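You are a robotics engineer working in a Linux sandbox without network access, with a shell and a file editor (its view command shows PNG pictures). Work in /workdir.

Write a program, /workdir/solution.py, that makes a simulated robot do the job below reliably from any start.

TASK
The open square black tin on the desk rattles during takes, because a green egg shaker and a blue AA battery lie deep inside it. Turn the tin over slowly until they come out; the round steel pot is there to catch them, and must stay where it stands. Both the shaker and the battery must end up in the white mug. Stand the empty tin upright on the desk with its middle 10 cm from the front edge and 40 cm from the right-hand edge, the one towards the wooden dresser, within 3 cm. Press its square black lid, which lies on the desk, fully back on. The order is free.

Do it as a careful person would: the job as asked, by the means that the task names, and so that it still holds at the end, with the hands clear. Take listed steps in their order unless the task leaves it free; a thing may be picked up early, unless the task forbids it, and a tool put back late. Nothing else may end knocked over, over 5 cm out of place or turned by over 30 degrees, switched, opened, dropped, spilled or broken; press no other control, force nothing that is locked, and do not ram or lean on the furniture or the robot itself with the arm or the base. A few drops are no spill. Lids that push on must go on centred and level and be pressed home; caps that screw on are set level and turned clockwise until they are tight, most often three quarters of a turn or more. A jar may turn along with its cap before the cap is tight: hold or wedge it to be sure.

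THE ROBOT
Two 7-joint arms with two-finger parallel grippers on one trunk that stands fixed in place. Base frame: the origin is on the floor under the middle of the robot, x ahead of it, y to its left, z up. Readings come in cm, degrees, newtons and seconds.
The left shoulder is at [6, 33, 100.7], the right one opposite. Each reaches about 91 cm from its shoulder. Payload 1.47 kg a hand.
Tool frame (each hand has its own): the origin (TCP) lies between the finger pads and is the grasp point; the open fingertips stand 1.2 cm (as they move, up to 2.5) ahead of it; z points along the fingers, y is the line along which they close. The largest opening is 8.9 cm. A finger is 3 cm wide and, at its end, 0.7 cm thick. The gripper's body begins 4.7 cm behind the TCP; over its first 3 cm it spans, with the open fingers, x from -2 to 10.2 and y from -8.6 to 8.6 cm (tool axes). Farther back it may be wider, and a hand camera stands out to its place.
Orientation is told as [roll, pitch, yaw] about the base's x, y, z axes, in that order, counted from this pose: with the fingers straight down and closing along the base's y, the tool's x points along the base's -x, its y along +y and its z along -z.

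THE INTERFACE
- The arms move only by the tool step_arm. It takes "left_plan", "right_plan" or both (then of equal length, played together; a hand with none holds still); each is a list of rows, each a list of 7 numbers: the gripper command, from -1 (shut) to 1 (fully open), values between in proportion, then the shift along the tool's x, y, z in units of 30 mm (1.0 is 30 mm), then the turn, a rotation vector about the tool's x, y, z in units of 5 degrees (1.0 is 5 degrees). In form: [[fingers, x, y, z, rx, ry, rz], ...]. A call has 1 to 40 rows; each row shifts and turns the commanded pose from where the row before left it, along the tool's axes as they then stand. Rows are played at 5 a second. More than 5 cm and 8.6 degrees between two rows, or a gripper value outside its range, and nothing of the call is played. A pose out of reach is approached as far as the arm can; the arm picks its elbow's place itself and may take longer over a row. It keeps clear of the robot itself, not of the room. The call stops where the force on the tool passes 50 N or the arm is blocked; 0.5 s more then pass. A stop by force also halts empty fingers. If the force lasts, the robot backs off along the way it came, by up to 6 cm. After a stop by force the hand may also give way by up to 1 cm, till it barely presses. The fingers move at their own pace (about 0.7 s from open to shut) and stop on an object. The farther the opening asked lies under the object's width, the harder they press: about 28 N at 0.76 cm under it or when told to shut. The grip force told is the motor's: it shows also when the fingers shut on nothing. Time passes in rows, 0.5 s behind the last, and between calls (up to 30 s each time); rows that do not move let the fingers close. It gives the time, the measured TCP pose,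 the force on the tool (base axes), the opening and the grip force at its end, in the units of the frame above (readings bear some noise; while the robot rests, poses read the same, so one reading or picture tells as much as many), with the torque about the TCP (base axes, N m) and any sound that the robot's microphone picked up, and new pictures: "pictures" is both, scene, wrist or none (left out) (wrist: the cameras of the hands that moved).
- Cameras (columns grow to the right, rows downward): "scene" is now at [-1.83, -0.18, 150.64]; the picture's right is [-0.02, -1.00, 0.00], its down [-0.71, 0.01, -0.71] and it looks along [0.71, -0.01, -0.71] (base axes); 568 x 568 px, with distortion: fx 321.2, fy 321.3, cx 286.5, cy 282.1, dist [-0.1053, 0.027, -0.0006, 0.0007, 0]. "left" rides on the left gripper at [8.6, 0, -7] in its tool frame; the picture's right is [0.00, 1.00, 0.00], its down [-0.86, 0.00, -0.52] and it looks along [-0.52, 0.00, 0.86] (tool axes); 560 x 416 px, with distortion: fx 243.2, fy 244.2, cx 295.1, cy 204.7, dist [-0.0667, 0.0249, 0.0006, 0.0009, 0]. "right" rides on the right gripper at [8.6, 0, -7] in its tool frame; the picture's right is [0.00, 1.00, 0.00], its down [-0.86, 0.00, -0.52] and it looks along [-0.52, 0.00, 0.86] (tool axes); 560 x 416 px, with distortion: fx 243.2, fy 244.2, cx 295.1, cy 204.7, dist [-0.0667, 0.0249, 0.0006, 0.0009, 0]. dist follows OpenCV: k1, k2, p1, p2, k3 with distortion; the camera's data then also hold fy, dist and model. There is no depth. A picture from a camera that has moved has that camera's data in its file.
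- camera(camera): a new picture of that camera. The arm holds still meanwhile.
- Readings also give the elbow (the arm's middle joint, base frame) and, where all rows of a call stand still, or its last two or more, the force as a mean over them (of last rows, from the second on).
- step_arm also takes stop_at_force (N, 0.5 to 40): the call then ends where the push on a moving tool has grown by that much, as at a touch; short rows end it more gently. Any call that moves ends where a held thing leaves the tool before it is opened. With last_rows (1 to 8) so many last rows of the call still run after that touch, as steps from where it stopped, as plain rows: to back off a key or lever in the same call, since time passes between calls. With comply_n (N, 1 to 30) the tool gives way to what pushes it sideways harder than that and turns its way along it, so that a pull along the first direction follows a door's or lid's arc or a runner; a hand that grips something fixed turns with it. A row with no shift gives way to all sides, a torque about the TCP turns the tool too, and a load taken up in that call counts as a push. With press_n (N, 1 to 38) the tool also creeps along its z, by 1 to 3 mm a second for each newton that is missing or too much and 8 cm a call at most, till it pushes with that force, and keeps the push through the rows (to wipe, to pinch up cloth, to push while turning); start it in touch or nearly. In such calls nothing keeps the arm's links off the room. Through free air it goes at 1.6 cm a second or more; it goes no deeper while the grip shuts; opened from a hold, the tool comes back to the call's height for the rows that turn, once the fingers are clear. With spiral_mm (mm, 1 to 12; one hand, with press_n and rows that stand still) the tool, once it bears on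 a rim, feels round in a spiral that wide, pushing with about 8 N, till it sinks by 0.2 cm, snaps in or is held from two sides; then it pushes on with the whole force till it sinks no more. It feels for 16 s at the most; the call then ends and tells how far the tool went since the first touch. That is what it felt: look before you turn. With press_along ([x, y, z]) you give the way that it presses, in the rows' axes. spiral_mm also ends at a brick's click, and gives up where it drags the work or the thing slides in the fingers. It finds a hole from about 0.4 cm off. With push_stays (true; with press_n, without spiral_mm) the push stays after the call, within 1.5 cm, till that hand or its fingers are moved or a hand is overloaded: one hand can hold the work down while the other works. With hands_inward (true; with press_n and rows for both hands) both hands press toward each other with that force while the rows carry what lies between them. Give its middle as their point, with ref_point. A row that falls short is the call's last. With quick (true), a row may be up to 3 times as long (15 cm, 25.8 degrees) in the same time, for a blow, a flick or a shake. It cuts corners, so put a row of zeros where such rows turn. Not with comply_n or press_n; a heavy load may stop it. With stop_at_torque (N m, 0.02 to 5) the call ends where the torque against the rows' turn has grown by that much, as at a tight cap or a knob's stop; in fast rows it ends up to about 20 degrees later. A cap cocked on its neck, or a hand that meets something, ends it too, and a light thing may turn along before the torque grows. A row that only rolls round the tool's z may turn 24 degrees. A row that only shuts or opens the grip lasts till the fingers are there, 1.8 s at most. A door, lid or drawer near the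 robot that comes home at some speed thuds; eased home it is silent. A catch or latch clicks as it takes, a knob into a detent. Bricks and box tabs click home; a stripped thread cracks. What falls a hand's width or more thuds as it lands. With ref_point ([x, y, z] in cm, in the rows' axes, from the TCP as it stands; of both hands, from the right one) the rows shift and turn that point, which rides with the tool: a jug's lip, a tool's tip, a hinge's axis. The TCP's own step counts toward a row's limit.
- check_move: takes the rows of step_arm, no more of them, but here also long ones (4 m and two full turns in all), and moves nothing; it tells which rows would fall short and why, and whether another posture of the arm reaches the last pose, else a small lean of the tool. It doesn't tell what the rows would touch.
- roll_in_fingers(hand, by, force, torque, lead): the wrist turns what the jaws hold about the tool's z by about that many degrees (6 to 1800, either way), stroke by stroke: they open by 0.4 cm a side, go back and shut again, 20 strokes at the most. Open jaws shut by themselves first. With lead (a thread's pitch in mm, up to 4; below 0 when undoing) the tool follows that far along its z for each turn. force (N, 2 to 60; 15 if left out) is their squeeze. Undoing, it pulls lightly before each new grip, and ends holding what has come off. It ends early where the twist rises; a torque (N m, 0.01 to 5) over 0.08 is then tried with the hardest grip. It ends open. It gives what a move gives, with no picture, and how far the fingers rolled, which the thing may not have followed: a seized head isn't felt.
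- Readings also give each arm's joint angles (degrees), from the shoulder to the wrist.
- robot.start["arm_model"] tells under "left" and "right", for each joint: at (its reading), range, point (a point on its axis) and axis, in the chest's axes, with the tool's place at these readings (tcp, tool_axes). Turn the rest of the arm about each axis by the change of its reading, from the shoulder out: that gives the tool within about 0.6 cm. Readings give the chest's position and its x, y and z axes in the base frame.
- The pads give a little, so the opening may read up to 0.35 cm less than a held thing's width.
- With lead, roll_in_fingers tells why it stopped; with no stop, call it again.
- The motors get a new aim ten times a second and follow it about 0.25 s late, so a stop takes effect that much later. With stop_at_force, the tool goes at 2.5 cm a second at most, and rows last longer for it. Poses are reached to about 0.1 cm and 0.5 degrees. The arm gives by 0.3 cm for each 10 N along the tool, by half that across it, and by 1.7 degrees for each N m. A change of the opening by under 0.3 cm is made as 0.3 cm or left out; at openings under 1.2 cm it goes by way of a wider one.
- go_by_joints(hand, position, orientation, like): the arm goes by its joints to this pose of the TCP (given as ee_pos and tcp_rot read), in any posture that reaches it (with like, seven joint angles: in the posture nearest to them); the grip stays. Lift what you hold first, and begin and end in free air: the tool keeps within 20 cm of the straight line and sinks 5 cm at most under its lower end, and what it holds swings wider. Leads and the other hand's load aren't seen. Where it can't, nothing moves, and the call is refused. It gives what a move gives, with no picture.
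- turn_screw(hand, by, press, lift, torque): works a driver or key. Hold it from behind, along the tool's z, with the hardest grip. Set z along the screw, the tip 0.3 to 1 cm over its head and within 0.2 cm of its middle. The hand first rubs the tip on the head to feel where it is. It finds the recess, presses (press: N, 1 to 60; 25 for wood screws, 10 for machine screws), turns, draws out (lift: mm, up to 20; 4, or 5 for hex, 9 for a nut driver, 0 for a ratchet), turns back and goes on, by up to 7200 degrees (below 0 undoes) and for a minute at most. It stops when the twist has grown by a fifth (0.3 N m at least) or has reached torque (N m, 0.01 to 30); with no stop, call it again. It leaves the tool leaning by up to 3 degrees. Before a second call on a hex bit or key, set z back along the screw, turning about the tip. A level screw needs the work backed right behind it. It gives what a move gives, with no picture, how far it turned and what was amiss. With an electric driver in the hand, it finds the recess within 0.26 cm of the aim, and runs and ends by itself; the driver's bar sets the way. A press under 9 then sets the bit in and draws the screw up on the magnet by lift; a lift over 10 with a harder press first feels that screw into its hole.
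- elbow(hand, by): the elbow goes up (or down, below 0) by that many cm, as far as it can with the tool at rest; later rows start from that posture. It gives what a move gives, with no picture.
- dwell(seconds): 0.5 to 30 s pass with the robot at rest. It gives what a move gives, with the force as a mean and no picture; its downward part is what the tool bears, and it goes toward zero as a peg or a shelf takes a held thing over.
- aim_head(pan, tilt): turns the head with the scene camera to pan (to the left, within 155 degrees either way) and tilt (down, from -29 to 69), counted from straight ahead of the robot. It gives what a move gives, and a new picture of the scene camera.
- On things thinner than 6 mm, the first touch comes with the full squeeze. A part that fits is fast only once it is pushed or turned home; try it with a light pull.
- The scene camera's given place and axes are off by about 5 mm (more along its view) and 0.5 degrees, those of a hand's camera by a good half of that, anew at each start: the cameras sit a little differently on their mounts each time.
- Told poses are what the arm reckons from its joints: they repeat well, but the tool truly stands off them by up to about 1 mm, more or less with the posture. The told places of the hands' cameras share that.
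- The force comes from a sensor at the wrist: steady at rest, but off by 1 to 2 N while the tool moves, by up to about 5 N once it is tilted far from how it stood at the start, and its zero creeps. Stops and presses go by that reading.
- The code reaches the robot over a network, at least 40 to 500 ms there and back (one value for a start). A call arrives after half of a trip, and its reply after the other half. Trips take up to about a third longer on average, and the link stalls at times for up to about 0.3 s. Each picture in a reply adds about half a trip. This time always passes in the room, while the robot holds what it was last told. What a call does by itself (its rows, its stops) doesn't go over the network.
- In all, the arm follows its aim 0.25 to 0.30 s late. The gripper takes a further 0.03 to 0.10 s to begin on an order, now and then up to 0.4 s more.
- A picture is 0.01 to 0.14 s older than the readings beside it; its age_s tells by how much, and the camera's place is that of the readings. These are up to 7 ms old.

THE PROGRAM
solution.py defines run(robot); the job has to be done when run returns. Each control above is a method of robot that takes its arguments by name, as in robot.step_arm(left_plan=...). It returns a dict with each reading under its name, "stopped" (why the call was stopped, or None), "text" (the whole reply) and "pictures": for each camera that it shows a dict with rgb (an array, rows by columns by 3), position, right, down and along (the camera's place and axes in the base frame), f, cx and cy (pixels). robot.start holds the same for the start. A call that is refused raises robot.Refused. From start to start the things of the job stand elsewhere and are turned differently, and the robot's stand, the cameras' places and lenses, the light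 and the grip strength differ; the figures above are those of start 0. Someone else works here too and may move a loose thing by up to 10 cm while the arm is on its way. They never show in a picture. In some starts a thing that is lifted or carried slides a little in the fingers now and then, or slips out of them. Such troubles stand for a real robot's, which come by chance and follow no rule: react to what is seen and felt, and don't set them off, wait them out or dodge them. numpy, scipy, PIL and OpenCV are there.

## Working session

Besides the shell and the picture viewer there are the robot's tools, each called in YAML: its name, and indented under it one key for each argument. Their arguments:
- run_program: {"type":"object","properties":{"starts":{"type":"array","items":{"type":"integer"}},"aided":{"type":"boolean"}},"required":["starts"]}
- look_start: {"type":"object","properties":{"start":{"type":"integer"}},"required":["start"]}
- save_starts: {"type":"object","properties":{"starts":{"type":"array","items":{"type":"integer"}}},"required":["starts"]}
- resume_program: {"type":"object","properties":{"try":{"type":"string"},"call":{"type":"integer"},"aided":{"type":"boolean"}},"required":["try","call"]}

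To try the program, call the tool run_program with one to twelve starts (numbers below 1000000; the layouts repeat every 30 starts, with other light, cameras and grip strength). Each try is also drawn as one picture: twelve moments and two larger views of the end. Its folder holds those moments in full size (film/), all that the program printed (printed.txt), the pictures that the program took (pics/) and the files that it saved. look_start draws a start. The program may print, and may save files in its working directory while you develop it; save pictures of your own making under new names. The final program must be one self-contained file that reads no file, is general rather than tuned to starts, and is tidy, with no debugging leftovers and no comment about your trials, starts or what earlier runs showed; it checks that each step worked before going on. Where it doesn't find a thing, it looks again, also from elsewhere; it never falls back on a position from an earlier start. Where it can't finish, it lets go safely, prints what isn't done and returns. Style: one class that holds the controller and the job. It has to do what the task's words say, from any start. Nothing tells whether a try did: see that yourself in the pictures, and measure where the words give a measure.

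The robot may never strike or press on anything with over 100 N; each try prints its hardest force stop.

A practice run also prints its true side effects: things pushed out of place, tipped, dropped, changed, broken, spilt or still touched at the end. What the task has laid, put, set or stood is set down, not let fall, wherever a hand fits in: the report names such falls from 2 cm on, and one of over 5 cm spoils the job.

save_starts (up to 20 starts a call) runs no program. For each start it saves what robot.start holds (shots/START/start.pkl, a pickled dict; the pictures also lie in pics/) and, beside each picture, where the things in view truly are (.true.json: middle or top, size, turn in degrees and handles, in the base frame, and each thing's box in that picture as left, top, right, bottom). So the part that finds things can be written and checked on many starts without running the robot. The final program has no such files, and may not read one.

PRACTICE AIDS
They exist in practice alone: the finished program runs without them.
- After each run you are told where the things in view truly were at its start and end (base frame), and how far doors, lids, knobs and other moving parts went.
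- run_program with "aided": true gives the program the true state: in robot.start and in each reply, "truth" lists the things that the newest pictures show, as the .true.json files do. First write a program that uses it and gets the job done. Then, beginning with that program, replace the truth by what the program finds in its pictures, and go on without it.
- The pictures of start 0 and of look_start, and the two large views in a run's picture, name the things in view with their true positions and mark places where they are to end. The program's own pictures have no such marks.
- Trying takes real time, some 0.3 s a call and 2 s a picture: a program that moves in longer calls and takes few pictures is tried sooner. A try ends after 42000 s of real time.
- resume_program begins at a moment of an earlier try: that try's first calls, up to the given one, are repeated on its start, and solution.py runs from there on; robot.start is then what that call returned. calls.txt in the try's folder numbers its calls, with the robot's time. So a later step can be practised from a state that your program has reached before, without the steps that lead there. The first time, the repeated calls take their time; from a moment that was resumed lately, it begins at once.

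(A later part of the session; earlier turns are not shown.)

```bash
cd /workdir && sed -n 330,640p main.py
```

```text
        # The left elbow is kept high, and the right one inward, away from the guitar.
        _, extension, swivel, *_ = self.state[hand + '_joint angles']
        if abs(swivel) > 45 if hand == 'left' else extension > 25 and -32 < swivel < -8:
            self.state = self.robot.elbow(hand=hand, by=10 if hand == 'left' else -2.5)
            self.move(hand, (p, R), **pace)

    def change_posture(self, p, R, like):
        angles = Rotation.from_matrix(R @ fingers_down(0)).as_euler('xyz', degrees=True)
        self.state = self.robot.go_by_joints(hand='right', position=[float(v) for v in p],
                                             orientation=[float(v) for v in angles], like=like)
        self.move('right', (p, R))

    def park(self, hand):
        spot = [46.0, 40.0, 104.0] if hand == 'left' else [46.0, self.at.get('tin', self.at.get('closed tin'))[1] - 8, 104.0]
        self.travel(hand, np.array(spot), fingers_down(180))

    # ---- seeing ----

    def look(self, hand):
        view = dict(self.robot.camera(camera=hand)['pictures'][hand])
        view['tool'] = self.pose(hand)[1]
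        return self.corrected(view, self.camera_error[hand])

    @staticmethod
    def corrected(view, error):
        """The view with its camera shifted (cm) and turned (degrees) in the tool's axes."""
        twist = Rotation.from_rotvec(view['tool'] @ np.radians(error[3:])).as_matrix()
        axes = {name: twist @ view[name] for name in ('right', 'down', 'along')}
        return {**view, **axes, 'position': view['position'] + view['tool'] @ error[:3]}

    def search(self, name, views, centre, half):
        """The best place for a thing in these views, clear of the other things."""
        z, rings = OUTLINES[name]
        yaws = [0] if name in ('pot', 'mug') else np.arange(-45, 45, 4)
        cell = 0.08 if name in ('lid', 'closed tin') else 0.2
        total = 0
        for view in views:
            image, seen, grid = flatten(view, z, centre, np.add(half, FOOT[name] + 1), cell)
            scores = match_everywhere(edge_field(image, seen, 0.8 if cell > 0.1 else 1.4), contour(rings), yaws, cell)
            total = total + (ndimage.maximum_filter(scores, (1, 5, 5)) + scores / 4 if len(views) > 1 else scores)
        for other, place in self.at.items():
            if other != name:
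                total[:, np.linalg.norm(grid - place[:2], axis=-1) < FOOT[name] + FOOT[other] - 1] = 0
        k, i, j = np.unravel_index(total.argmax(), total.shape)
        return np.r_[grid[i, j], yaws[k]]

    def measure(self, name, view, centre, half):
        z, rings = OUTLINES[name]
        score, place = match_finely(view, z, contour(rings), self.search(name, [view], centre, half))
        place = np.r_[place[:2], 0 if name in ('pot', 'mug') else wrap(place[2], 90)]
        self.note('see', name, view, score, place)
        return score, place

    def confirm(self, name, hand, within):
        """Check from where the hand is that a thing is still in its place."""
        score, place = self.measure(name, self.look(hand), self.at[name][:2], 3)
        if score < SURE[name] - 0.1 or np.linalg.norm(place[:2] - self.at[name][:2]) > within:
            raise Trouble(f'the {name} is no longer where it was')
        return place

    def survey(self):
        """Find all things roughly."""
        R = fingers_down(180, 31)
        self.travel('left', np.array([54.0, 24.0, 108.0]), R)
        self.travel('right', np.array([42.0, -10.0, 112.0]), fingers_down(180))
        self.change_posture(SWAP_PLACE + 8 * UP, R, REACHING_POSTURE)
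        views = [self.look(hand) for hand in SHOULDER]
        self.at = {}
        for name in ('pot', 'mug', 'tin'):
            self.at[name] = self.search(name, views, (64, 5), (12, 42))
        self.at['lid'] = self.search('lid', views[1:], self.at['tin'][:2], (12, 25))
        self.note('survey', dict(self.at), 0)

    def find(self, name, hand, yaw=180):
        """Look at a thing from close above; look around if it is not where it was last seen."""
        z = OUTLINES[name][0]
        distance = max(TRAVEL + 1 - z, 8)
        aside = 0 if name == 'lid' else 6 if hand == 'right' and self.opening[hand] == 0 else 4
        last = self.at[name][:2]
        along_desk = (-20, -6, 8) if hand == 'right' else (42, 28, 14, 0)
        outlooks = [last, last, last + [-3, 7], last + [5, -5]] + [np.array([64.0, y]) for y in along_desk]
        for k, spot in enumerate(outlooks):
            half, higher = 12, 6 if k else 0
            for _ in range(3):
                self.travel(hand, *self.facing(hand, np.r_[spot, z], yaw, (aside, 0, distance + higher)))
                view = self.look(hand)
                score, place = self.measure(name, view, spot, half)
                if score < SURE[name] - 0.07:
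                    break
                if np.linalg.norm(place[:2] - spot) < 2 and not higher:
                    if score < SURE[name]:
                        break
                    self.at[name] = place
                    return view
                spot, half, higher = place[:2], 4, 0
        raise Trouble(f'the {name} was not found')

    def calibrate(self, hand, name, yaws):
        """Find how the camera sits on its mount, from one rim seen from several sides."""
        z, rings = OUTLINES[name]
        shape = contour(rings, 48)

        def rim(p):
            return np.c_[spin(shape[0], p[2]) * p[3] + p[:2], np.full(len(shape[0]), z)]

        def misfit(x):
            parts = [(project(self.corrected(view, x[:6]), rim(np.r_[x[6:], fit[2], 1])) - project(view, rim(fit)))
                     for view, fit in sightings]
            return np.r_[np.ravel(parts) / 7, x[:6] / 0.3 * 0.7]

        for _ in range(3):
            sightings = []
            for yaw in yaws:
                view = self.find(name, hand, yaw)
                sightings.append((view, match_finely(view, z, contour(rings), self.at[name], True)[1]))
            result = optimize.least_squares(misfit, np.r_[np.zeros(6), self.at[name][:2]])
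            error = 7 * np.sqrt(np.mean(result.fun[:-6] ** 2))
            self.note('calibrated', hand, result.x, error)
            if error < 1.5 and np.abs(result.x[:6]).max() < 1.2:
                self.camera_error[hand] = result.x[:6]
                self.at[name][:2] = result.x[6:]
                return
            yaws = yaws[::-1]
        raise Trouble(f'the {hand} camera gave no consistent views of the {name}')

    def find_desk_edges(self):
        """The desk is grey-blue; the floor and the dresser beyond its edges are brown."""
        tin = self.at['tin']
        for side, yaw in ((-10, 180), (-13, 200), (-6, 215)):
            self.travel('right', *self.facing('right', np.array([tin[0] - 5, tin[1] + side, 100.0]), yaw))
            view = self.look('right')
            image, seen, grid = flatten(view, DESK, (62, -35), (20, 32), 0.25)
            warmth = np.where(seen, (image[..., 0] - image[..., 2]) / (image[..., 0] + image[..., 2] + 10), np.nan)
            xs, ys = grid[:, 0, 0], grid[0, :, 1]
            front, front_step = self.strongest_step(warmth[:, np.abs(ys - tin[1] - side) < 16], xs)
            right, right_step = self.strongest_step(warmth[(xs > front + 1) & (xs < front + 14)].T, ys)
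            self.note('desk', view, front, right, front_step, right_step)
            if min(front_step, right_step) > 0.08:
                self.front = front
                self.goal = np.array([front + GOAL_FROM_FRONT, right + GOAL_FROM_RIGHT])
                return
        raise Trouble('the edges of the desk were not found')

    @staticmethod
    def strongest_step(warmth, ticks):
        """The row where warmth drops most all along it, and by how much."""
        band = sum(np.roll(warmth, k, 0) - np.roll(warmth, -k, 0) for k in range(1, 5)) / 4
        steps = np.percentile(np.nan_to_num(band[4:-4]), 35, axis=1) if band.size else np.zeros(1)
        return ticks[4 + steps.argmax()], steps.max()

    def look_down(self, centre):
        """Three views with the left camera above a spot."""
        R = fingers_down(180, 20)
        views = []
        for side in (180, 60, -60):
            self.travel('left', np.r_[centre[:2] + 3 * heading(side), TRAVEL + 7] - R @ CAMERA, R, height=POT_TOP + 7)
            views.append(self.look('left'))
        return views

    @staticmethod
    def see_shaker(views, centre, within, floor):
        """The middle of the shaker's thick end and the direction to its thin end, or None."""
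        cell, z, masks = 0.06, floor + RADIUS['shaker'], []
        for view in views:
            image, seen, grid = flatten(view, z, centre, within + 1, cell)
            r, g, b = np.moveaxis(cv2.GaussianBlur(image, (0, 0), 1.5), -1, 0)
            green = (g - np.maximum(r, (r + b) / 2)) / (g + 10) > 0.1
            masks.append(green & seen & (np.linalg.norm(grid - centre[:2], axis=-1) < within))
        mask = ndimage.binary_opening(ndimage.binary_fill_holes(np.sum(masks, 0) >= 2), iterations=5)
        labels, count = ndimage.label(mask)
        if not count:
            return None
        blob = np.argwhere(labels == np.bincount(labels[mask]).argmax()).astype(np.int32)
        body = cv2.fillConvexPoly(np.zeros(mask.shape, np.uint8), cv2.convexHull(blob[:, ::-1].copy()), 1)
        if not 9 < body.sum() * cell ** 2 < 28:
            return None
        depth = ndimage.distance_transform_edt(body) * cell
        middle = grid[depth > depth.max() - 0.1].mean(0)
        axis = np.linalg.eigh(np.cov(grid[body > 0].T))[1][:, 1]
        axis *= 1 if axis @ (grid[body > 0].mean(0) - middle) > 0 else -1
        return np.r_[middle, z], np.r_[axis, 0]

    def see_battery(self, views, centre, within, floor):
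        """The middle and axis of the battery, lying, standing or leaning on the pot's wall, or None."""
        def placed(guesses):
            x, y, yaw, slope = np.atleast_2d(guesses).T
            axes = np.c_[heading(yaw).T * np.cos(np.radians(slope))[:, None], np.sin(np.radians(slope))]
            return np.c_[x, y, floor + 2.5 * np.abs(axes[:, 2]) + RADIUS['battery'] * np.hypot(*axes[:, :2].T)], axes

        def score(guesses, fields):
            return np.mean([cylinder_match(view, field, *placed(guesses)) for view, field in zip(views, fields)], 0)

        ticks = np.arange(-within, within, 0.25)
        spots = np.array([spot for spot in itertools.product(ticks, ticks) if np.hypot(*spot) < within - 0.7])
        guesses = [np.c_[spots + centre[:2], np.full((len(spots), 2), pose)]
                   for pose in [(yaw, 0) for yaw in range(0, 180, 7)] + [(0, 90)]]
        for slope in range(25, 90, 8):
            out = POT_INSIDE - 2.5 * np.cos(np.radians(slope)) - RADIUS['battery'] * np.sin(np.radians(slope))
            guesses.append([[*(centre[:2] + out * heading(yaw)), yaw, slope] for yaw in range(0, 360, 3)])
        coarse, fine = [[edge_field(view['rgb'].astype(np.float32), np.ones(view['rgb'].shape[:2], bool), spread)
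                         for view in views] for spread in (1.5, 0.8)]
        found = []
        for group in guesses:
            scores = score(group, coarse)
            found.append((scores.max(), np.array(group[scores.argmax()], float)))
        results = []
        for _, guess in sorted(found, key=lambda entry: -entry[0])[:5]:
            steps = np.diag([0.15, 0.15, 4, 4])[:3 if guess[3] == 0 else 4]
            result = optimize.minimize(lambda k: -score(guess + k @ steps, fine)[0], np.zeros(len(steps)),
                                       method='Nelder-Mead',
                                       options=dict(initial_simplex=np.eye(len(steps) + 1, len(steps), -1), xatol=0.05))
            results.append((-result.fun, guess + result.x @ steps))
        best, guess = max(results, key=lambda entry: entry[0])
        self.note('battery score', best, guess[3])
        return tuple(part[0] for part in placed(guess)) if best > 0.5 else None

    def see_in_pot(self, item):
        pot = self.at['pot']
        views = self.look_down(pot)
        score, place = self.measure('pot', views[-1], pot[:2], 3)
        if score < SURE['pot'] or np.linalg.norm(place[:2] - pot[:2]) > 1:
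            self.find('pot', 'left')
            views = self.look_down(self.at['pot'])
        pot = self.at['pot'] = np.mean([self.measure('pot', view, self.at['pot'][:2], 1)[1] for view in views], 0)
        see = self.see_shaker if item == 'shaker' else self.see_battery
        place = see(views, pot, POT_INSIDE + 0.1, POT_FLOOR)
        self.note('item', item, views, place)
        return place

    # ---- pouring ----

    def holding(self, hand, width, what):
        if abs(self.gap(hand) - width) > 0.45:
            raise Trouble(f'the {what} is not in the fingers')

    def close_on(self, width, what):
        if abs(self.grip('right', 0) - width) > 0.45:
            self.grip('right', OPEN)
            raise Trouble(f'the fingers did not close on the {what}')

    def pour(self):
        self.find('pot', 'left')
        self.travel('left', *self.facing('left', np.r_[self.at['pot'][:2] + [-4, 24], 104.0], 270))
        self.find('tin', 'right')
        if abs(self.at['tin'][2]) > 12 or self.at['pot'][1] - self.at['tin'][1] < 13.5:
            self.stand('tin', self.free_spot(15.5, 9))
        tin = self.at['tin']
        self.travel('right', SWAP_PLACE, fingers_down(180, 15))
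        self.change_posture(SWAP_PLACE, fingers_down(180, 15), REACHING_POSTURE)
        self.change_posture(SWAP_PLACE, fingers_down(180, 78), POURING_POSTURE)
        R = fingers_down(180 + tin[2], 78)
        ahead = np.r_[heading(tin[2]), 0]
        grasp = np.r_[tin[:2], TIN_TOP - 3.8] - 0.8 * ahead
        before = grasp - 7 * ahead + 1.5 * UP
        try:
            self.move('right', (before - 3 * ahead + 6 * UP, R), (before, R), within=0.2)
            self.confirm('tin', 'right', 0.6)
            if self.feel('right', grasp, R, 4, step=0.6):
                raise Trouble('the fingers met something beside the tin')
            self.close_on(TIN_WIDTH, 'tin')
            self.tip_out(grasp, R)
        finally:
            self.grip('right', OPEN)
            self.move('right', (before, R), (before - 3 * ahead + 6 * UP, R), (SWAP_PLACE, fingers_down(180, 78)))
            self.change_posture(SWAP_PLACE, fingers_down(180, 15), REACHING_POSTURE)
        self.park('right')

    def tip_out(self, grasp, R):
        """Turn the held tin over about its lip above the pot, and stand it back where it was."""
        def tipped(angle, beside, above):
            roll = turn('x', -angle)
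            lip = np.r_[self.at['pot'][:2] + [-0.7, beside], POT_TOP + above]
            return lip + roll @ [-0.8, -TIN_WIDTH / 2, -3.8], roll @ fingers_down(180, 78)

        way_back = [(grasp + 3 * UP, R)]
        try:
            self.move('right', (grasp + 2 * UP, R), step=1)
            self.holding('right', TIN_WIDTH, 'tin')
            self.note('held', self.look('right'))
            way_back[:0] = [tipped(15, -8, 11.4), (grasp + 8 * UP, R)]
            self.move('right', *way_back[1::-1], tipped(35, -5.5, 10), tipped(60, -3, 6), step=1.5, swing=4)
            way_back[:0] = [tipped(45, -6, 10.4)]
            self.holding('right', TIN_WIDTH, 'tin')
            self.note('held', self.look('right'))
            self.confirm('pot', 'left', 1.2)
            way_back[:0] = [tipped(90, -4, 7)]
            self.move('right', tipped(75, -2.3, 4.7), tipped(90, -2.3, 3.3), tipped(105, -2.3, 2.3),
                      tipped(120, -2.3, 2.1), step=1, swing=1.2)
            self.move('right', tipped(135, -2.3, 3.5), step=1, swing=2)
            way_back[:0] = [tipped(125, -2.3, 5.5)]
            self.holding('right', TIN_WIDTH, 'tin')
            self.note('held', self.look('right'))
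        finally:
            self.move('right', *way_back, step=1.5, swing=5)
            self.note('held', self.look('right'))
            self.feel('right', grasp - UP, R, 4)

    # ---- from the pot to the mug ----

    def clearance(self, points):
        """How far sets of points stay from the pot, the tin and the mug, and whether they are high enough."""
        z = points[..., 2]
        r = np.linalg.norm(points[..., :2] - self.at['pot'][:2], axis=-1)
        inside, above = POT_INSIDE - 0.05 - r, z - POT_TOP
        room = np.where((inside > 0) & (above > 0), np.hypot(inside, above), np.maximum(inside, above))
        room = np.where(inside < -1.5, z - POT_TOP + 1.5, room)
        for name, radius in (('tin', 5.3), ('mug', 8.0)):
            beside = np.linalg.norm(points[..., :2] - self.at[name][:2], axis=-1) - radius
            room = np.minimum(room, np.maximum(beside, z - OUTLINES[name][0] - 0.7))
        return np.where((z > POT_FLOOR).all(-1), room.min(-1), -1)
```

```bash
cd /workdir && sed -n 640,1000p main.py; cat dbg.py; cat mk.py; cat lg.sh; cat tmp/ed.py
```

```text
    def leanings(self, point, yaws, roll_limit, pitch_limit):
        """Tool axes for the left hand at a point: (yaw, roll, pitch, axes) within its wrist's range and its reach."""
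        for yaw, roll, pitch in itertools.product(yaws, range(-roll_limit, roll_limit + 1, 2),
                                                  range(-pitch_limit, pitch_limit + 1, 6)):
            R = turn('z', yaw) @ turn('x', roll) @ turn('y', pitch) @ fingers_down(0)
            if 30 < yaw % 360 < 315 and R[2, 2] < -0.8 and self.spare_reach('left', point - 2.3 * R[:, 2] + 7.5 * UP, R) > 1.2:
                yield yaw, roll, pitch, R

    def plan_grasp(self, item, middle, axis):
        """The pose whose fingertips get deepest past the thing's middle without touching anything, or None."""
        gap, deepest, least, skew = GRASPS[item]
        point, steep = middle + axis * axis[2], abs(axis[2])
        hand, bites = hand_points(gap), np.arange(deepest + steep, least + 0.4 * steep - 0.01, -0.05)
        lie = bearing(axis if steep < 0.97 else middle - self.at['pot'])
        yaws = [lie + side + by for by in {0, -skew, skew} for side in (0, 180)]
        best_worth, best = -np.inf, None
        for yaw, roll, pitch, R in self.leanings(point, yaws, 4 if steep > 0.3 else 28, 36):
            for slide in (0, -0.5, 0.5, -1, 1):
                cost = 0.004 * (abs(roll) + abs(pitch) + abs(wrap(yaw - lie, 180))) + 0.1 * abs(slide)
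                if bites[0] + 0.45 - cost < best_worth:
                    continue
                places = point + np.r_[heading(yaw), 0] * slide + np.outer(bites - finger_tip(gap), R[:, 2])
                room = self.clearance(places[:, None] + hand @ R.T)
                worth = np.where(room > self.margin, bites + 1.5 * np.minimum(room, 0.3) - cost, -np.inf)
                if worth.max() > best_worth:
                    best_worth, best = worth.max(), (places[worth.argmax()], R, bites[worth.argmax()], slide)
        self.last_plan = best
        return best and best[:2]

    def pick(self, item, middle, axis, p, R):
        """Take the thing and lift it out; gives the middles of its two round ends in the tool frame."""
        self.grip('left', GRASPS[item][0])
        self.travel('left', p + 7.5 * UP, R, height=POT_TOP + 7.5, within=0.15)
        if not self.feel('left', p + 2.5 * UP, R, 4, step=0.5):
            self.feel('left', p, R, 3)
        self.note('short', item, (p - self.pose('left')[0]) @ R)
        if self.off_by('left', p, R)[0] > 0.6:
            self.margin = min(self.margin + 0.07, 0.25)
        else:
            self.grip('left', 0)
        here, axes = self.pose('left')
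        self.move('left', (here + 2 * UP, R), step=0.7)
        self.note('lifted', item, self.gap('left'))
        self.move('left', (p + 7.5 * UP, R), step=1.5, within=2)
        return (middle + np.outer(ENDS[item], axis) - here) @ axes * [1, 0, 1]

    def better_places(self, item, middle, axis):
        """Shifts across its length, the best first, after which the fingers would fit round the thing."""
        offset = (middle - self.at['pot'])[:2]
        along, across = heading(bearing(axis)), heading(bearing(axis) + 90)
        if item == 'shaker':
            toward = 0.7 * heading(-25) - offset
            across *= 1 if across @ toward > 0 else -1
            shift = max(across @ toward, 1.2) * across
            yield shift + np.clip(along @ toward / 2, -0.8, 0.8) * along
            yield shift
            return
        now, onward = across @ offset, across @ self.last_roll
        for aside in sorted([-2.8, -2.1, 2.1, 2.8], key=lambda aside: ((aside - now) * onward < 0, abs(aside - now))):
            end_room = np.sqrt(POT_INSIDE ** 2 - (abs(aside) + RADIUS[item]) ** 2) - 2.5
            spot = self.at['pot'][:2] + aside * across + np.clip(along @ offset, -end_room, end_room) * along
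            if abs(aside - now) > 0.5 and self.plan_grasp(item, np.r_[spot, middle[2]], axis):
                yield (aside - now) * across

    def plan_roll(self, item, middle, shift):
        """Where the shut fingertips touch the thing, and their stroke that rolls it by most of the shift."""
        distance = np.linalg.norm(shift)
        way = np.r_[shift / distance, 0]
        hand, options = hand_points(0), []
        yaws = bearing(way) + np.arange(0, 360, 90)
        for _, roll, pitch, R in self.leanings(middle, yaws, 20, 18):
            k = np.abs(way @ R[:, :2]).argmax()
            along, side = R[:, k] * np.sign(R[:, k] @ way), R[:, 1 - k]
            half_length, half_width = (1.3, 0.7) if k == 0 else (0.6, 1.5)
            height = RADIUS[item] + (half_width * abs(side[2]) if item == 'battery' else 0)
            for ahead in half_length * np.arange(0.8, -0.5, -0.2):
                # The touch starts this far ahead of the fingertips' middle and wanders back as the thing rolls.
                p = middle - (height + finger_tip(0)) * R[:, 2] - ahead * along
                rolled = min(distance, half_length + ahead)
                stroke = rolled * (way + along)
                path = p + np.outer([0, 0.5, 1], stroke)
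                if (self.clearance(path[:, None] + hand @ R.T).min() > 0.05
                        and min(self.spare_reach('left', at + 5 * UP, R) for at in path) > 1):
                    cost = 0.05 * np.degrees(abs(side[2])) + 0.01 * np.degrees(abs(along[2])) + 0.1 * abs(ahead)
                    options.append((rolled - cost, p, R, stroke))
                    break
        return max(options, key=lambda option: option[0])[1:] if options else None

    def roll_aside(self, item, middle, axis):
        plans = (self.plan_roll(item, middle, shift) for shift in self.better_places(item, middle, axis))
        plan = next(filter(None, plans), None)
        if plan is None:
            raise Trouble(f'the {item} cannot be reached in the pot')
        p, R, stroke = plan
        self.last_roll = stroke[:2] * (item == 'battery')
        self.note('roll', item, middle - self.at['pot'], stroke / 2)
        self.grip('left', 0)
        self.travel('left', p + 5 * UP, R, height=POT_TOP + 7.5)
        blocked = self.feel('left', p + 1.2 * UP, R, 4, step=0.5)
        if not blocked and self.feel('left', p - 0.7 * UP, R, 1.5, step=0.1):
            self.note('touch', (self.pose('left')[0] - p) @ R)
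            self.play('left', [(self.pose('left')[0] + stroke, R)], step=0.12, press_n=3)
        here = self.pose('left')[0]
        self.move('left', (here + 2 * UP, R), step=0.4, within=1)
        self.move('left', (here + 5 * UP, R), self.leaned('left', here + 9 * UP, R), within=2)

    def put_in_mug(self, item, ends):
        radius = RADIUS[item]
        self.holding('left', 2 * radius, item)
        yaw = bearing(self.pose('left')[1][:, 1]) - 90
        self.find('mug', 'left', yaw)
        R = fingers_down(yaw)
        off_centre = np.clip(0, ends[:, 0].max() + radius - 3.15, ends[:, 0].min() - radius + 3.15)
        at_rim = np.r_[self.at['mug'][:2], MUG_TOP] - R @ [off_centre, 0, ends[:, 2].max() + radius]
        self.move('left', (at_rim + 1.5 * UP, R), within=0.15, step=2)
        self.holding('left', 2 * radius, item)
        self.note('carry', item, self.look('left'))
        # The fingers fit into the mug with the battery, but with the shaker only their very tips do.
        depth = MUG_TOP + finger_tip(2 * radius) - (0.7 if item == 'shaker' else 3.8)
        self.feel('left', np.r_[at_rim[:2], depth], R, 2)
        self.note('release', item, self.pose('left')[0][2], at_rim[2] - self.pose('left')[0][2])
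        self.holding('left', 2 * radius, item)
        self.confirm('mug', 'left', 0.9)
        self.shift('left', 0.15 * UP)
        self.grip('left', 2 * radius + 0.5)
        self.shift('left', 1.5 * UP, step=0.5)
        self.grip('left', 2 * radius + (1.5 if item == 'shaker' else 0.5))
        self.shift('left', 6 * UP, step=1.5)
        self.grip('left', OPEN)

    def transfer(self, item):
        for _ in range(8):
            lie = self.see_in_pot(item)
            if lie is None:
                raise Trouble(f'the {item} is not in the pot')
            grasp = self.plan_grasp(item, *lie)
            self.note('plan', item, lie[0] - self.at['pot'], self.last_plan)
            if grasp is None:
                self.roll_aside(item, *lie)
            else:
                ends = self.pick(item, *lie, *grasp)
                if self.opening['left'] == 0 and abs(self.gap('left') - 2 * RADIUS[item]) < 0.45:
                    return self.put_in_mug(item, ends)
            self.grip('left', OPEN)
        raise Trouble(f'the {item} could not be taken out of the pot')

    # ---- the tin and its lid ----

    def from_above(self, place, z, onward=None):
        """The right hand over a square thing, leaning enough to reach it and, with it, an onward point."""
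        points = [np.r_[place[:2], z + 6]] + ([] if onward is None else [onward])
        for lean in range(12, 44, 4):
            R = fingers_down(180 + place[2], lean)
            if min(self.spare_reach('right', point, R) for point in points) > 2:
                break
        return np.r_[place[:2], z], R

    def take(self, name, onward):
        """Grip a square thing from above and lift it clear of the desk; gives the pose of the grip."""
        width, z = SQUARE_GRIPS[name]
        self.find(name, 'right')
        p, R = self.from_above(self.at[name], z, onward)
        self.travel('right', p + [-1, 0, 6], R)
        self.at[name] = self.confirm(name, 'right', 0.8)
        p, R = self.from_above(self.at[name], z, onward)
        self.move('right', (p + 3.5 * UP, R), within=0.12)
        if self.feel('right', p, R, 3, step=0.5):
            raise Trouble(f'the fingers met the {name}')
        self.close_on(width, name)
        self.gripped = R
        p = self.pose('right')[0]
        self.move('right', (p + 0.8 * UP, R), step=0.5)
        self.holding('right', width, name)
        return p, R

    def free_spot(self, from_pot, from_lid):
        """The spot along the desk that is nearest to the tin's goal and this far from the pot and the lid."""
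        for along in sorted(np.arange(-22, 6, 0.5), key=abs):
            y = self.goal[1] + along
            if self.at['pot'][1] - y > from_pot and abs(self.at['lid'][1] - y) > from_lid:
                return np.array([self.goal[0], y])
        raise Trouble('there is no room for the tin')

    def stand(self, name, spot):
        """Carry the open or closed tin to a spot, just above the desk or above the lid, and set it down square."""
        p, R = self.take(name, np.r_[spot, TIN_TOP + 5])
        end, square = np.r_[spot, SQUARE_GRIPS[name][1]], turn('z', -self.at[name][2]) @ R
        way = np.linspace(p[:2], spot, 20)
        over_lid = 'lid' in self.at and np.abs(way - self.at['lid'][:2]).max(1).min() < 8.5
        lift = (2.5 if over_lid else 0.8) * UP
        self.move('right', (p + lift, R), (end + lift, square), step=1, swing=4, within=0.15)
        self.holding('right', SQUARE_GRIPS[name][0], name)
        self.feel('right', end - 0.5 * UP, square, 3, step=0.1)
        self.note('tin down', self.pose('right')[0] - end)
        self.at[name] = np.r_[spot, 0]
        self.grip('right', OPEN)
        self.shift('right', 5 * UP, step=1.5)
        self.find(name, 'right')
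        if np.linalg.norm(self.at[name][:2] - spot) > 1:
            raise Trouble('the tin does not stand where it was set')

    def lid_in_hand(self, view, p, R):
        """The middle of the held lid's lower edge and the lid's axes, in the tool frame; p, R is where it was gripped."""
        here, axes = self.pose('right')
        back = R @ axes.T
        view = {**view, 'position': p + back @ (view['position'] - here),
                **{name: back @ view[name] for name in ('right', 'down', 'along')}}
        score, place = match_finely(view, LID_TOP, contour(OUTLINES['lid'][1]), np.r_[p[:2], bearing(R[:, 1]) - 270])
        self.note('in hand', score, place[:2] - p[:2])
        return (np.r_[place[:2] if score > SURE['lid'] else p[:2], DESK] - p) @ R * [1, 0, 1]

    def fit_lid(self):
        """Hook one corner of the lid over the tin, draw it snug, and lower the rest."""
        self.park('left')
        self.find('tin', 'right')
        self.find('lid', 'right')
        spot = self.free_spot(10.8, 13)
        if np.linalg.norm(self.at['tin'][:2] - spot) > 1:
            self.stand('tin', spot)
        p, R = self.take('lid', np.r_[spot, TIN_TOP + 5])
        view = self.find('tin', 'right')
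        self.holding('right', LID_WIDTH, 'lid')
        self.note('lid held', view)
        edge, tin = self.lid_in_hand(view, p, R), self.at['tin']
        if np.linalg.norm(tin[:2] - spot) > 2:
            raise Trouble('the tin is no longer where it was')
        level = turn('z', tin[2] - self.at['lid'][2]) @ R
        corner = np.r_[np.sqrt(2) * heading(tin[2] + 45), 0]

        def lid_at(aside, above, tilt):
            axes = turn(np.cross(corner, UP), tilt) @ level
            return np.r_[tin[:2], TIN_TOP + above] + aside * corner - axes @ edge, axes

        def height():
            here, axes = self.pose('right')
            return (here + axes @ edge)[2] - TIN_TOP

        self.move('right', lid_at(-0.55, 2, 6), step=1.5, within=0.15)
        if not self.feel('right', *lid_at(-0.55, -0.7, 6), 2, step=0.1):
            raise Trouble('the lid did not meet the tin')
        self.note('lid touch', height())
        self.move('right', lid_at(0.35, height() + 0.1, 6), step=0.2)
        self.play('right', [lid_at(0.35, -0.55, 0)], step=0.1, swing=0.6, stop_at_force=5)
        self.feel('right', *lid_at(0.2, -0.8, 0), 5, step=0.1)
        self.note('lid level', height(), self.state['right_force'])
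        if height() > -0.6:
            raise Trouble('the lid did not go over the rim')
        self.move('right', lid_at(-0.05, -0.8, 0), step=0.1)
        if not self.feel('right', *lid_at(-0.05, -2, 0), 8, step=0.1):
            raise Trouble('the lid did not meet the tin')
        self.note('lid pushed', height(), self.state['right_force'])
        self.grip('right', OPEN)
        self.shift('right', 5 * UP, step=1.5)
        del self.at['lid']
        self.at['closed tin'] = self.at.pop('tin')

    def press_lid(self):
        """Press the middle of the lid with the shut fingertips until it snaps, and feel how high it sits."""
        self.find('closed tin', 'right')
        self.grip('right', 0)
        p, R = self.from_above(self.at['closed tin'], CLOSED_TOP)
        p -= R @ [-1.5, 0, finger_tip(0)]
        self.move('right', (p + 2 * UP, R), within=0.15)
        self.confirm('closed tin', 'right', 1)
        for force in (25, 40, 40):
            self.feel('right', p - 2.5 * UP, R, force, step=0.1)
            self.note('press', force, self.snapped, self.pose('right')[0] - p, self.state['right_force'])
            if self.snapped:
                break
        self.move('right', (p + UP, R), step=0.5)
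        self.feel('right', p - UP, R, 3, step=0.1)
        proud = self.pose('right')[0][2] - p[2]
        self.note('pressed', self.pose('right')[0] - p, self.state['right_force'])
        self.move('right', (p + 5 * UP, R))
        self.grip('right', OPEN)
        if abs(proud) > (0.5 if self.snapped else 0.15):
            raise Trouble('the lid is not home')

    def settle_tin(self):
        self.find('closed tin', 'right')
        if np.linalg.norm(self.at['closed tin'][:2] - self.goal) > 1.2:
            self.stand('closed tin', self.goal)

    # ---- the job ----

    def look_around(self):
        self.survey()
        self.calibrate('left', 'pot', (180, 90, 265))
        self.find('mug', 'left')
        self.park('left')
        self.calibrate('right', 'tin', (-180, -90, -255))
        self.find_desk_edges()
        self.park('right')

    def let_go(self):
        """Set down whatever is held, and take both hands up and away."""
        for hand in SHOULDER:
            p, R = self.pose(hand)
            if self.opening[hand] == 0 and self.gap(hand) > 1:
                if hand == 'left':
                    spot = np.r_[self.at['pot'][:2], POT_FLOOR + 4]
                else:
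                    spot = np.r_[self.at['lid'][:2] if self.gap(hand) > 7.8 and 'lid' in self.at else p[:2], DESK + 1.5]
                if np.linalg.norm(spot[:2] - p[:2]) > 1:
                    R = self.gripped if hand == 'right' else R
                    self.travel(hand, np.r_[spot[:2], TRAVEL - 2], R, height=TRAVEL - 2)
                self.feel(hand, spot, R, 3)
                self.grip(hand, min(self.gap(hand) + 0.7, OPEN))
            p, R = self.pose(hand)
            self.play(hand, [self.leaned(hand, np.r_[p[:2], max(p[2], TRAVEL)], R)], step=1.5)
            self.grip(hand, OPEN)
            self.park(hand)

    def attempt(self, step, tries=5):
        for _ in range(tries):
            try:
                step()
                return True
            except (Trouble, self.robot.Refused) as trouble:
                print(f'Trouble: {trouble}.')
                self.note('TROUBLE', trouble)
                self.let_go()
        return False

    def run(self):
        steps = [('find the things', self.look_around),
                 ('empty the tin into the pot', self.pour),
                 ('put the shaker in the mug', lambda: self.transfer('shaker')),
                 ('put the battery in the mug', lambda: self.transfer('battery')),
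                 ('put the lid on the tin', self.fit_lid),
                 ('press the lid home', self.press_lid),
                 ('stand the tin in its place', self.settle_tin)]
        while steps and self.attempt(steps[0][1]):
            del steps[0]
        self.let_go()
        print('Not done: ' + '; '.join(what for what, _ in steps) if steps else 'Done.')


def run(robot):
    TinJob(robot).run()


# ======== debugging layer ========
import pickle, traceback
np.set_printoptions(precision=2, suppress=True, linewidth=200)
NAMES={'tin':'tea tin','pot':'cleaning tank','mug':'mug','lid':'lid','shaker':'egg shaker','battery':'aa cell','closed tin':'lid'}
class Spy:
    def __init__(s,robot):
        s._r=robot; s.start=robot.start; s.Refused=robot.Refused; s.T={}; s.log=open('log.txt','w'); s.n=0; s.job=None; s.take(robot.start); s.el=0
    def say(s,*a,loud=False):
        t=' '.join(str(round(float(x),2)) if isinstance(x,(float,np.floating)) else str(x) for x in a); s.log.write(f'[{s.n}] {t}\n'); s.log.flush()
        if loud: print(f'[{s.n}]',t)
    def take(s,r):
        for t in r.get('truth') or []:
            n=t['name']; o=s.T.get(n)
            if o and n in('tea tin','lid','cleaning tank','mug') and s.job and min(s.job.opening['right'],8)==8 and o.get('free') and np.linalg.norm(np.subtract(o['centre'],t['centre']))>0.6:
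                s.say('MOVED',n,o['centre'],o['yaw'],'->',t['centre'],t['yaw'],t['tilt'],'seen',o['n'],loud=True)
            s.T[n]={**t,'free':True,'n':s.n}
        if s.job and s.job.opening['right']<8:
            for n in('tea tin','lid'):
                if n in s.T: s.T[n]['free']=False
    def __getattr__(s,k):
        f=getattr(s._r,k)
        def g(**kw):
            r=f(**kw); s.n+=1; s.take(r)
            if k!='camera':
                h='left' if 'left_plan' in kw or kw.get('hand')=='left' else 'right'
                if h=='right': s.guitar(r)
                heard=[l for l in r['text'].split('\n') if l.startswith('heard')]
                s.say('  ',k[:4],h[0],np.array(r[h+'_ee_pos']),np.round(r[h+'_tcp_rot']),'g',r[h+'_finger_gap'],'F',np.round(r[h+'_force'],1),'q',np.round(r[h+'_joint angles']).astype(int),'el',np.round(r[h+'_elbow']).astype(int),r['stopped'] or '',*heard)
                if r['stopped'] and 'stop_at_force' not in kw: s.say('STOP',r['stopped'],loud=True)
                if any('thud' in x for x in heard): s.say(*heard,loud=True)
            return r
        return g
    def guitar(s,r):
        t=s.T.get('acoustic guitar d string tuning peg')
        if not t: return
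        g=np.array(t['centre'])+[-2.2,-5.2,0]+np.outer(np.linspace(-2.5,1,8),[1,-.45,4])
        m=s.start['arm_model']['right'] if 'arm_model' in s.start else None
        if not m: return
        R=np.eye(3);o=np.zeros(3);P=[];A=[]
        for pt,ax,q0,q in zip(np.array(m['point'])+[0,0,100.7],m['axis'],m['at'],r['right_joint angles']):
            P.append(R@pt+o);A.append(R@ax);k=turn(ax,q-q0);o=o+R@(pt-k@pt);R=R@k
        b=P[4]+A[4]*((P[3]-P[4])@A[4]); c=[P[1],P[3],b,P[4],P[6],np.array(r['right_ee_pos'])]
        pts=np.concatenate([np.linspace(u,v,20) for u,v in zip(c,c[1:])]); dist=np.linalg.norm(pts[:,None]-g,axis=-1).min()
        if dist<s.near[0]: s.near=(round(float(dist),1),s.n)
    near=(99,0)
    def where(s,name):
        t=s.T.get(NAMES[name])
        if not t: return np.zeros(3)
        c=np.array(t['centre'][:2])
        if name=='mug' and t.get('handles'):
            h=np.array(t['handles'][0][:2])-c; c=c-1.9*h/np.linalg.norm(h)
        return np.r_[c,t['yaw']]
class Dbg(TinJob):
    DATA=[]
    def keep(s,tag,views,**k):
        s.DATA.append(dict(tag=tag,views=views,n=s.robot.n,truth={n:dict(s.robot.T[n]) for n in list(NAMES.values())+['desk top'] if n in s.robot.T},at={a:b.copy() for a,b in s.at.items()},pose={h:s.pose(h) for h in SHOULDER},state=dict(camera_error='{'+','.join(f'{h!r}:np.array({e.tolist()})' for h,e in s.camera_error.items())+'}',front=repr(s.front and float(s.front)),goal='None' if s.goal is None else f'np.array({s.goal.tolist()})'),**k))
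    def note(s,tag,*a):
        S=s.robot
        if tag=='see':
            name,view,score,place=a; e=place-S.where(name); e[2]=wrap(e[2],90) if name in('tin','lid','closed tin') else 0
            S.say('see',name,score,'err',e); s.keep('see '+name,[view],place=place)
        elif tag=='item':
            name,views,place=a; s.keep('item '+name,views,place=place); t=S.T.get(NAMES[name],{})
            S.say('item',name,place and (place[0]-t.get('centre',0),round(bearing(place[1]))),'true',S.where(name)-S.where('pot')*[1,1,0],t.get('centre',[0,0,0])[2],t.get('tilt'),'pot err',(s.at['pot']-S.where('pot'))[:2])
        elif tag=='survey':
            S.say('survey err',*[(v-S.where(k))[:2] for k,v in a[0].items()])
        elif tag=='desk':
            t=S.T.get('desk top',{'top':[0,0]}); S.say('desk err',a[1]-(t['top'][0]-8.8),a[2]-(t['top'][1]-57),*a[3:]); s.keep('desk',[a[0]])
        elif tag=='plan':
            p=a[2]; S.say('plan',a[0],a[1],p and (Rotation.from_matrix(p[1]@fingers_down(0)).as_euler('xyz',degrees=True).round(),round(float(p[2]),2),p[3]))
        elif a and isinstance(a[-1],dict):
            s.keep(tag,[a[-1]]); n={'held':'tin','carry':a[0]}.get(tag,'lid'); h='left' if tag=='carry' else 'right'; p,R=s.pose(h); t=S.T.get(NAMES[n])
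            S.say(tag,n,t and (R.T@(t['centre']-p),t['tilt'],S.n-t['n']),*([S.where('lid')-S.where('tin')] if n=='lid' else []))
        else: S.say(tag,*a)
    def look(s,hand):
        v=TinJob.look(s,hand)
        if not s.at: s.keep('survey',[v])
        return v
def run(robot):
    spy=Spy(robot); job=spy.job=Dbg(spy)
    try: ENTRY(job)
    except Exception as e:
        spy.say('FAILED',repr(e),loud=True); spy.say(traceback.format_exc())
    finally: spy.say('guitar',spy.near); pickle.dump(Dbg.DATA,open('data.pkl','wb'))
def ENTRY(job): job.run()
"""mk.py [run_dir call 'code']: build solution.py with the debugging layer; optionally resume with the job's state at that call"""
import sys,pickle,numpy as np
s=open('main.py').read()+open('dbg.py').read()
if len(sys.argv)>1:
    D=[d for d in pickle.load(open(f'runs/{sys.argv[1]}/data.pkl','rb')) if d['n']<=int(sys.argv[2])]; d=D[-1]
    st=d.get('state',{})
    s+=f"\ndef ENTRY(job):\n    job.robot.n={sys.argv[2]}\n    job.at={{k:np.array(v) for k,v in { {k:v.tolist() for k,v in d['at'].items()} }.items()}}\n    job.robot.T.update({ {k:v for k,v in d['truth'].items()} })\n"
    s+="    job.opening={h:OPEN if job.gap(h)>8.7 else 0 for h in SHOULDER}\n"
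    for k,v in st.items(): s+=f"    job.{k}={v}\n"
    s+='\n'.join('    '+l for l in sys.argv[3].split('\n'))+'\n'
open('solution.py','w').write(s); compile(s,'s','exec')
#!/bin/bash
# lg.sh run [from to]: notes only, and moves between the given call numbers
awk -v a=${2:-0} -v b=${3:-0} '/^\[/{n=substr($1,2)+0; mv=($0 ~ /^\[[0-9]+\]    /); if(n>=a && (b==0 || n<=b) && (!mv || b>0)) print}' runs/$1/log.txt | sed 's/stopped in row \([0-9]*\) ([a-z]* hand): /STOP\1 /; s/array//g; s/  */ /g' | cut -c1-${W:-170}
s=open('/workdir/main.py').read()
def rep(a,b,n=1):
    global s
    assert s.count(a)==n,(s.count(a),a)
    s=s.replace(a,b)
def between(a,b,new):
    global s
    i=s.index(a); j=s.index(b,i); s=s[:i]+new+s[j:]
def done(): open('/workdir/main.py','w').write(s)
```

```bash
cd /workdir && ls runs | tail -20; W=130 ./lg.sh 019_start13 | tail -50
```

```text
014_start19
014_start3
014_start7
015_start3
016_start3
017_start5
017_start6
017_start8
017_start9
018_start10
018_start11
018_start12
018_start5
018_start6
019_start10
019_start13
019_start14
019_start15
019_start16
019_start6
[49] held tin (([-1.54, -0. , 1.36]), 135, 0)
[51] held tin (([-1.52, 0.04, 1.34]), 0, 0)
[63] see pot 0.82 err [-0.07 0.2 0. ]
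[63] see pot 0.84 err [-0.04 0.1 0. ]
[63] see pot 0.82 err [-0.04 0.1 0. ]
[63] see pot 0.82 err [-0.07 0.2 0. ]
[63] item shaker (([-0.16, 0.25, 0.2 ]), -124) true [ 2. 2. 153.] 78.3 114 pot err [-0.05 0.13]
[63] plan shaker [ 1.89 2.11 78.5 ] (([ 2., 12., -123.]), 0.45, 1)
[67] short shaker [ 0.01 -0. -0.03]
[69] lifted shaker 4.2
[72] see mug 0.82 err [-0.2 0.23 0. ]
[74] carry shaker (([ 0.86, -0.06, 2.26]), 102, 0)
[75] release shaker 87.22 2.45
[76] see mug 0.56 err [-0.18 -0.18 0. ]
[88] see pot 0.83 err [-0.04 0.16 0. ]
[88] see pot 0.85 err [-0.03 0.1 0. ]
[88] see pot 0.83 err [-0.06 0.07 0. ]
[88] see pot 0.83 err [-0.04 0.16 0. ]
[88] battery score 0.47 0.0
[88] item battery None true [ 3.1 -2.1 78. ] 77.1 127 pot err [-0.04 0.11]
[88] TROUBLE the battery is not in the pot
[100] see pot 0.83 err [-0.04 0.17 0. ]
[100] see pot 0.85 err [-0.02 0.1 0. ]
[100] see pot 0.82 err [-0.05 0.07 0. ]
[100] see pot 0.83 err [-0.04 0.17 0. ]
[100] battery score 0.48 0.0
[100] item battery None true [ 3.1 -2.1 78. ] 77.1 127 pot err [-0.04 0.12]
[100] TROUBLE the battery is not in the pot
[112] see pot 0.83 err [-0.03 0.19 0. ]
[112] see pot 0.85 err [-0.04 0.1 0. ]
[112] see pot 0.82 err [-0.04 0.06 0. ]
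[112] see pot 0.83 err [-0.03 0.19 0. ]
[112] battery score 0.46 0.0
[112] item battery None true [ 3.1 -2.1 78. ] 77.1 127 pot err [-0.04 0.12]
[112] TROUBLE the battery is not in the pot
[124] see pot 0.83 err [-0.03 0.2 0. ]
[124] see pot 0.85 err [-0.05 0.09 0. ]
[124] see pot 0.82 err [-0.04 0.09 0. ]
[124] see pot 0.83 err [-0.03 0.2 0. ]
[124] battery score 0.46 0.0
[124] item battery None true [ 3.1 -2.1 78. ] 77.1 127 pot err [-0.04 0.13]
[124] TROUBLE the battery is not in the pot
[136] see pot 0.83 err [-0.03 0.18 0. ]
[136] see pot 0.84 err [-0.09 0.08 0. ]
[136] see pot 0.82 err [-0.05 0.1 0. ]
[136] see pot 0.83 err [-0.03 0.18 0. ]
[136] battery score 0.48 0.0
[136] item battery None true [ 3.1 -2.1 78. ] 77.1 127 pot err [-0.06 0.12]
[136] TROUBLE the battery is not in the pot
[148] guitar (23.5, 39)
```

```bash
cd /workdir && for s in 6 10 14 15 16; do echo == $s; W=120 ./lg.sh 019_start$s | grep -E "lid (touch|level|pushed|held)|in hand|TROUBLE|press|tin down"; done
```

```text
== 6
[146] TROUBLE the tin is no longer where it was
[169] tin down [ 0.04 0.05 -0.06]
[184] lid held lid (([-0.36, -0. , 1.38]), 12, 0) [-6.4 -0.1 0. ]
[184] in hand 0.51 [-0.02 -0.03]
[186] lid touch -0.08
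[189] lid level -0.78 [0.6, 0.1, 0.0]
[191] TROUBLE the lid did not meet the tin
[217] lid held lid (([-0.2 , 0.01, 1.23]), 12, 0) [-6.1 -0.1 0. ]
[217] in hand 0.5 [ 0.09 -0. ]
[219] lid touch -0.06
[222] lid level -0.69 [0.5, 0.0, 0.0]
[224] lid pushed -1.37 [0.3, -0.5, 1.5]
[233] press 25 True [ 0.22 0.07 -0.08] [-8.8, -2.3, 30.8]
[237] pressed [-0.01 -0.09 -0.07] [0.2, -0.1, 0.7]
== 10
[141] tin down [0.06 0.05 0.13]
[156] lid held lid (([-0.38, -0.07, 1.3 ]), 10, 0) [-6.6 0. 0. ]
[156] in hand 0.52 [-0.02 0.08]
[158] lid touch -0.06
[161] lid level -0.83 [0.2, 0.3, 0.0]
[163] lid pushed -1.35 [-0.6, 0.2, 0.8]
[171] press 25 True [ 0.13 0.03 -0.02] [0.0, -0.3, 1.2]
[173] pressed [-0.04 -0. 0. ] [0.3, 0.4, 0.7]
== 14
[125] tin down [0.02 0. 0. ]
[140] lid held lid (([-0.34, 0.07, 1.35]), 9, 0) [-6.6 -0.3 0. ]
[140] in hand 0.44 [-0.03 0.03]
[142] lid touch -0.01
[145] lid level -0.82 [0.5, 0.4, -0.5]
[147] TROUBLE the lid did not meet the tin
[173] lid held lid (([-0.29, -0.04, 1.35]), 12, 0) [-6.1 0.2 0. ]
[173] in hand 0.47 [-0.01 0.08]
[175] lid touch -0.06
[178] lid level -0.72 [0.7, -0.1, -0.2]
[180] lid pushed -1.37 [0.7, -0.9, 0.7]
[188] press 25 True [ 0.1 -0.1 -0.03] [0.9, -0.2, 0.6]
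[190] pressed [-0.06 0.04 -0.04] [0.7, -0.2, 0.4]
== 15
[42] TROUBLE the tin is no longer where it was
[163] tin down [0.09 0.01 0.09]
[178] lid held lid (([-0.35, -0.03, 1.22]), 12, 0) [-6.3 0. 0. ]
[178] in hand 0.4 [-0.08 0.09]
[180] lid touch -0.04
[183] lid level -0.91 [-0.6, -0.5, -0.2]
[185] lid pushed -1.33 [-0.6, -0.5, 0.3]
[193] press 25 True [ 0.12 -0.01 0.04] [-0.2, -0.7, -0.2]
[195] pressed [-0.09 0.05 0.04] [-0.2, -0.7, 0.2]
== 16
[127] tin down [0.07 0.03 1.01]
[141] lid held lid (([-0.4 , 0.04, 1.53]), 10, 0) [-6.3 0.1 -1. ]
[141] in hand 0.49 [0.4 0.16]
[143] lid touch 0.21
[146] lid level 0.08 [-0.4, -0.9, 1.1]
[146] TROUBLE the lid did not go over the rim
[171] lid held lid (([-0.43, 0.07, 1.28]), 12, 0) [-6.4 0.1 -1. ]
[171] in hand 0.49 [-0.13 -0.05]
[173] lid touch 0.75
[176] lid level -0.58 [0.9, 0.4, 2.5]
[176] TROUBLE the lid did not go over the rim
[201] lid held lid (([-0.41, 0.1 , 1.34]), 12, 0) [-6.5 0. -1. ]
[201] in hand 0.52 [-0.1 -0.06]
[204] lid touch -0.02
[207] lid level -0.83 [0.2, -0.3, -0.4]
[209] lid pushed -1.38 [0.1, -0.5, 0.3]
[217] press 25 True [ 0.17 0.01 -0.11] [0.0, -1.3, 1.0]
[219] pressed [-0.11 -0.04 -0.09] [0.3, -0.7, 0.5]
```

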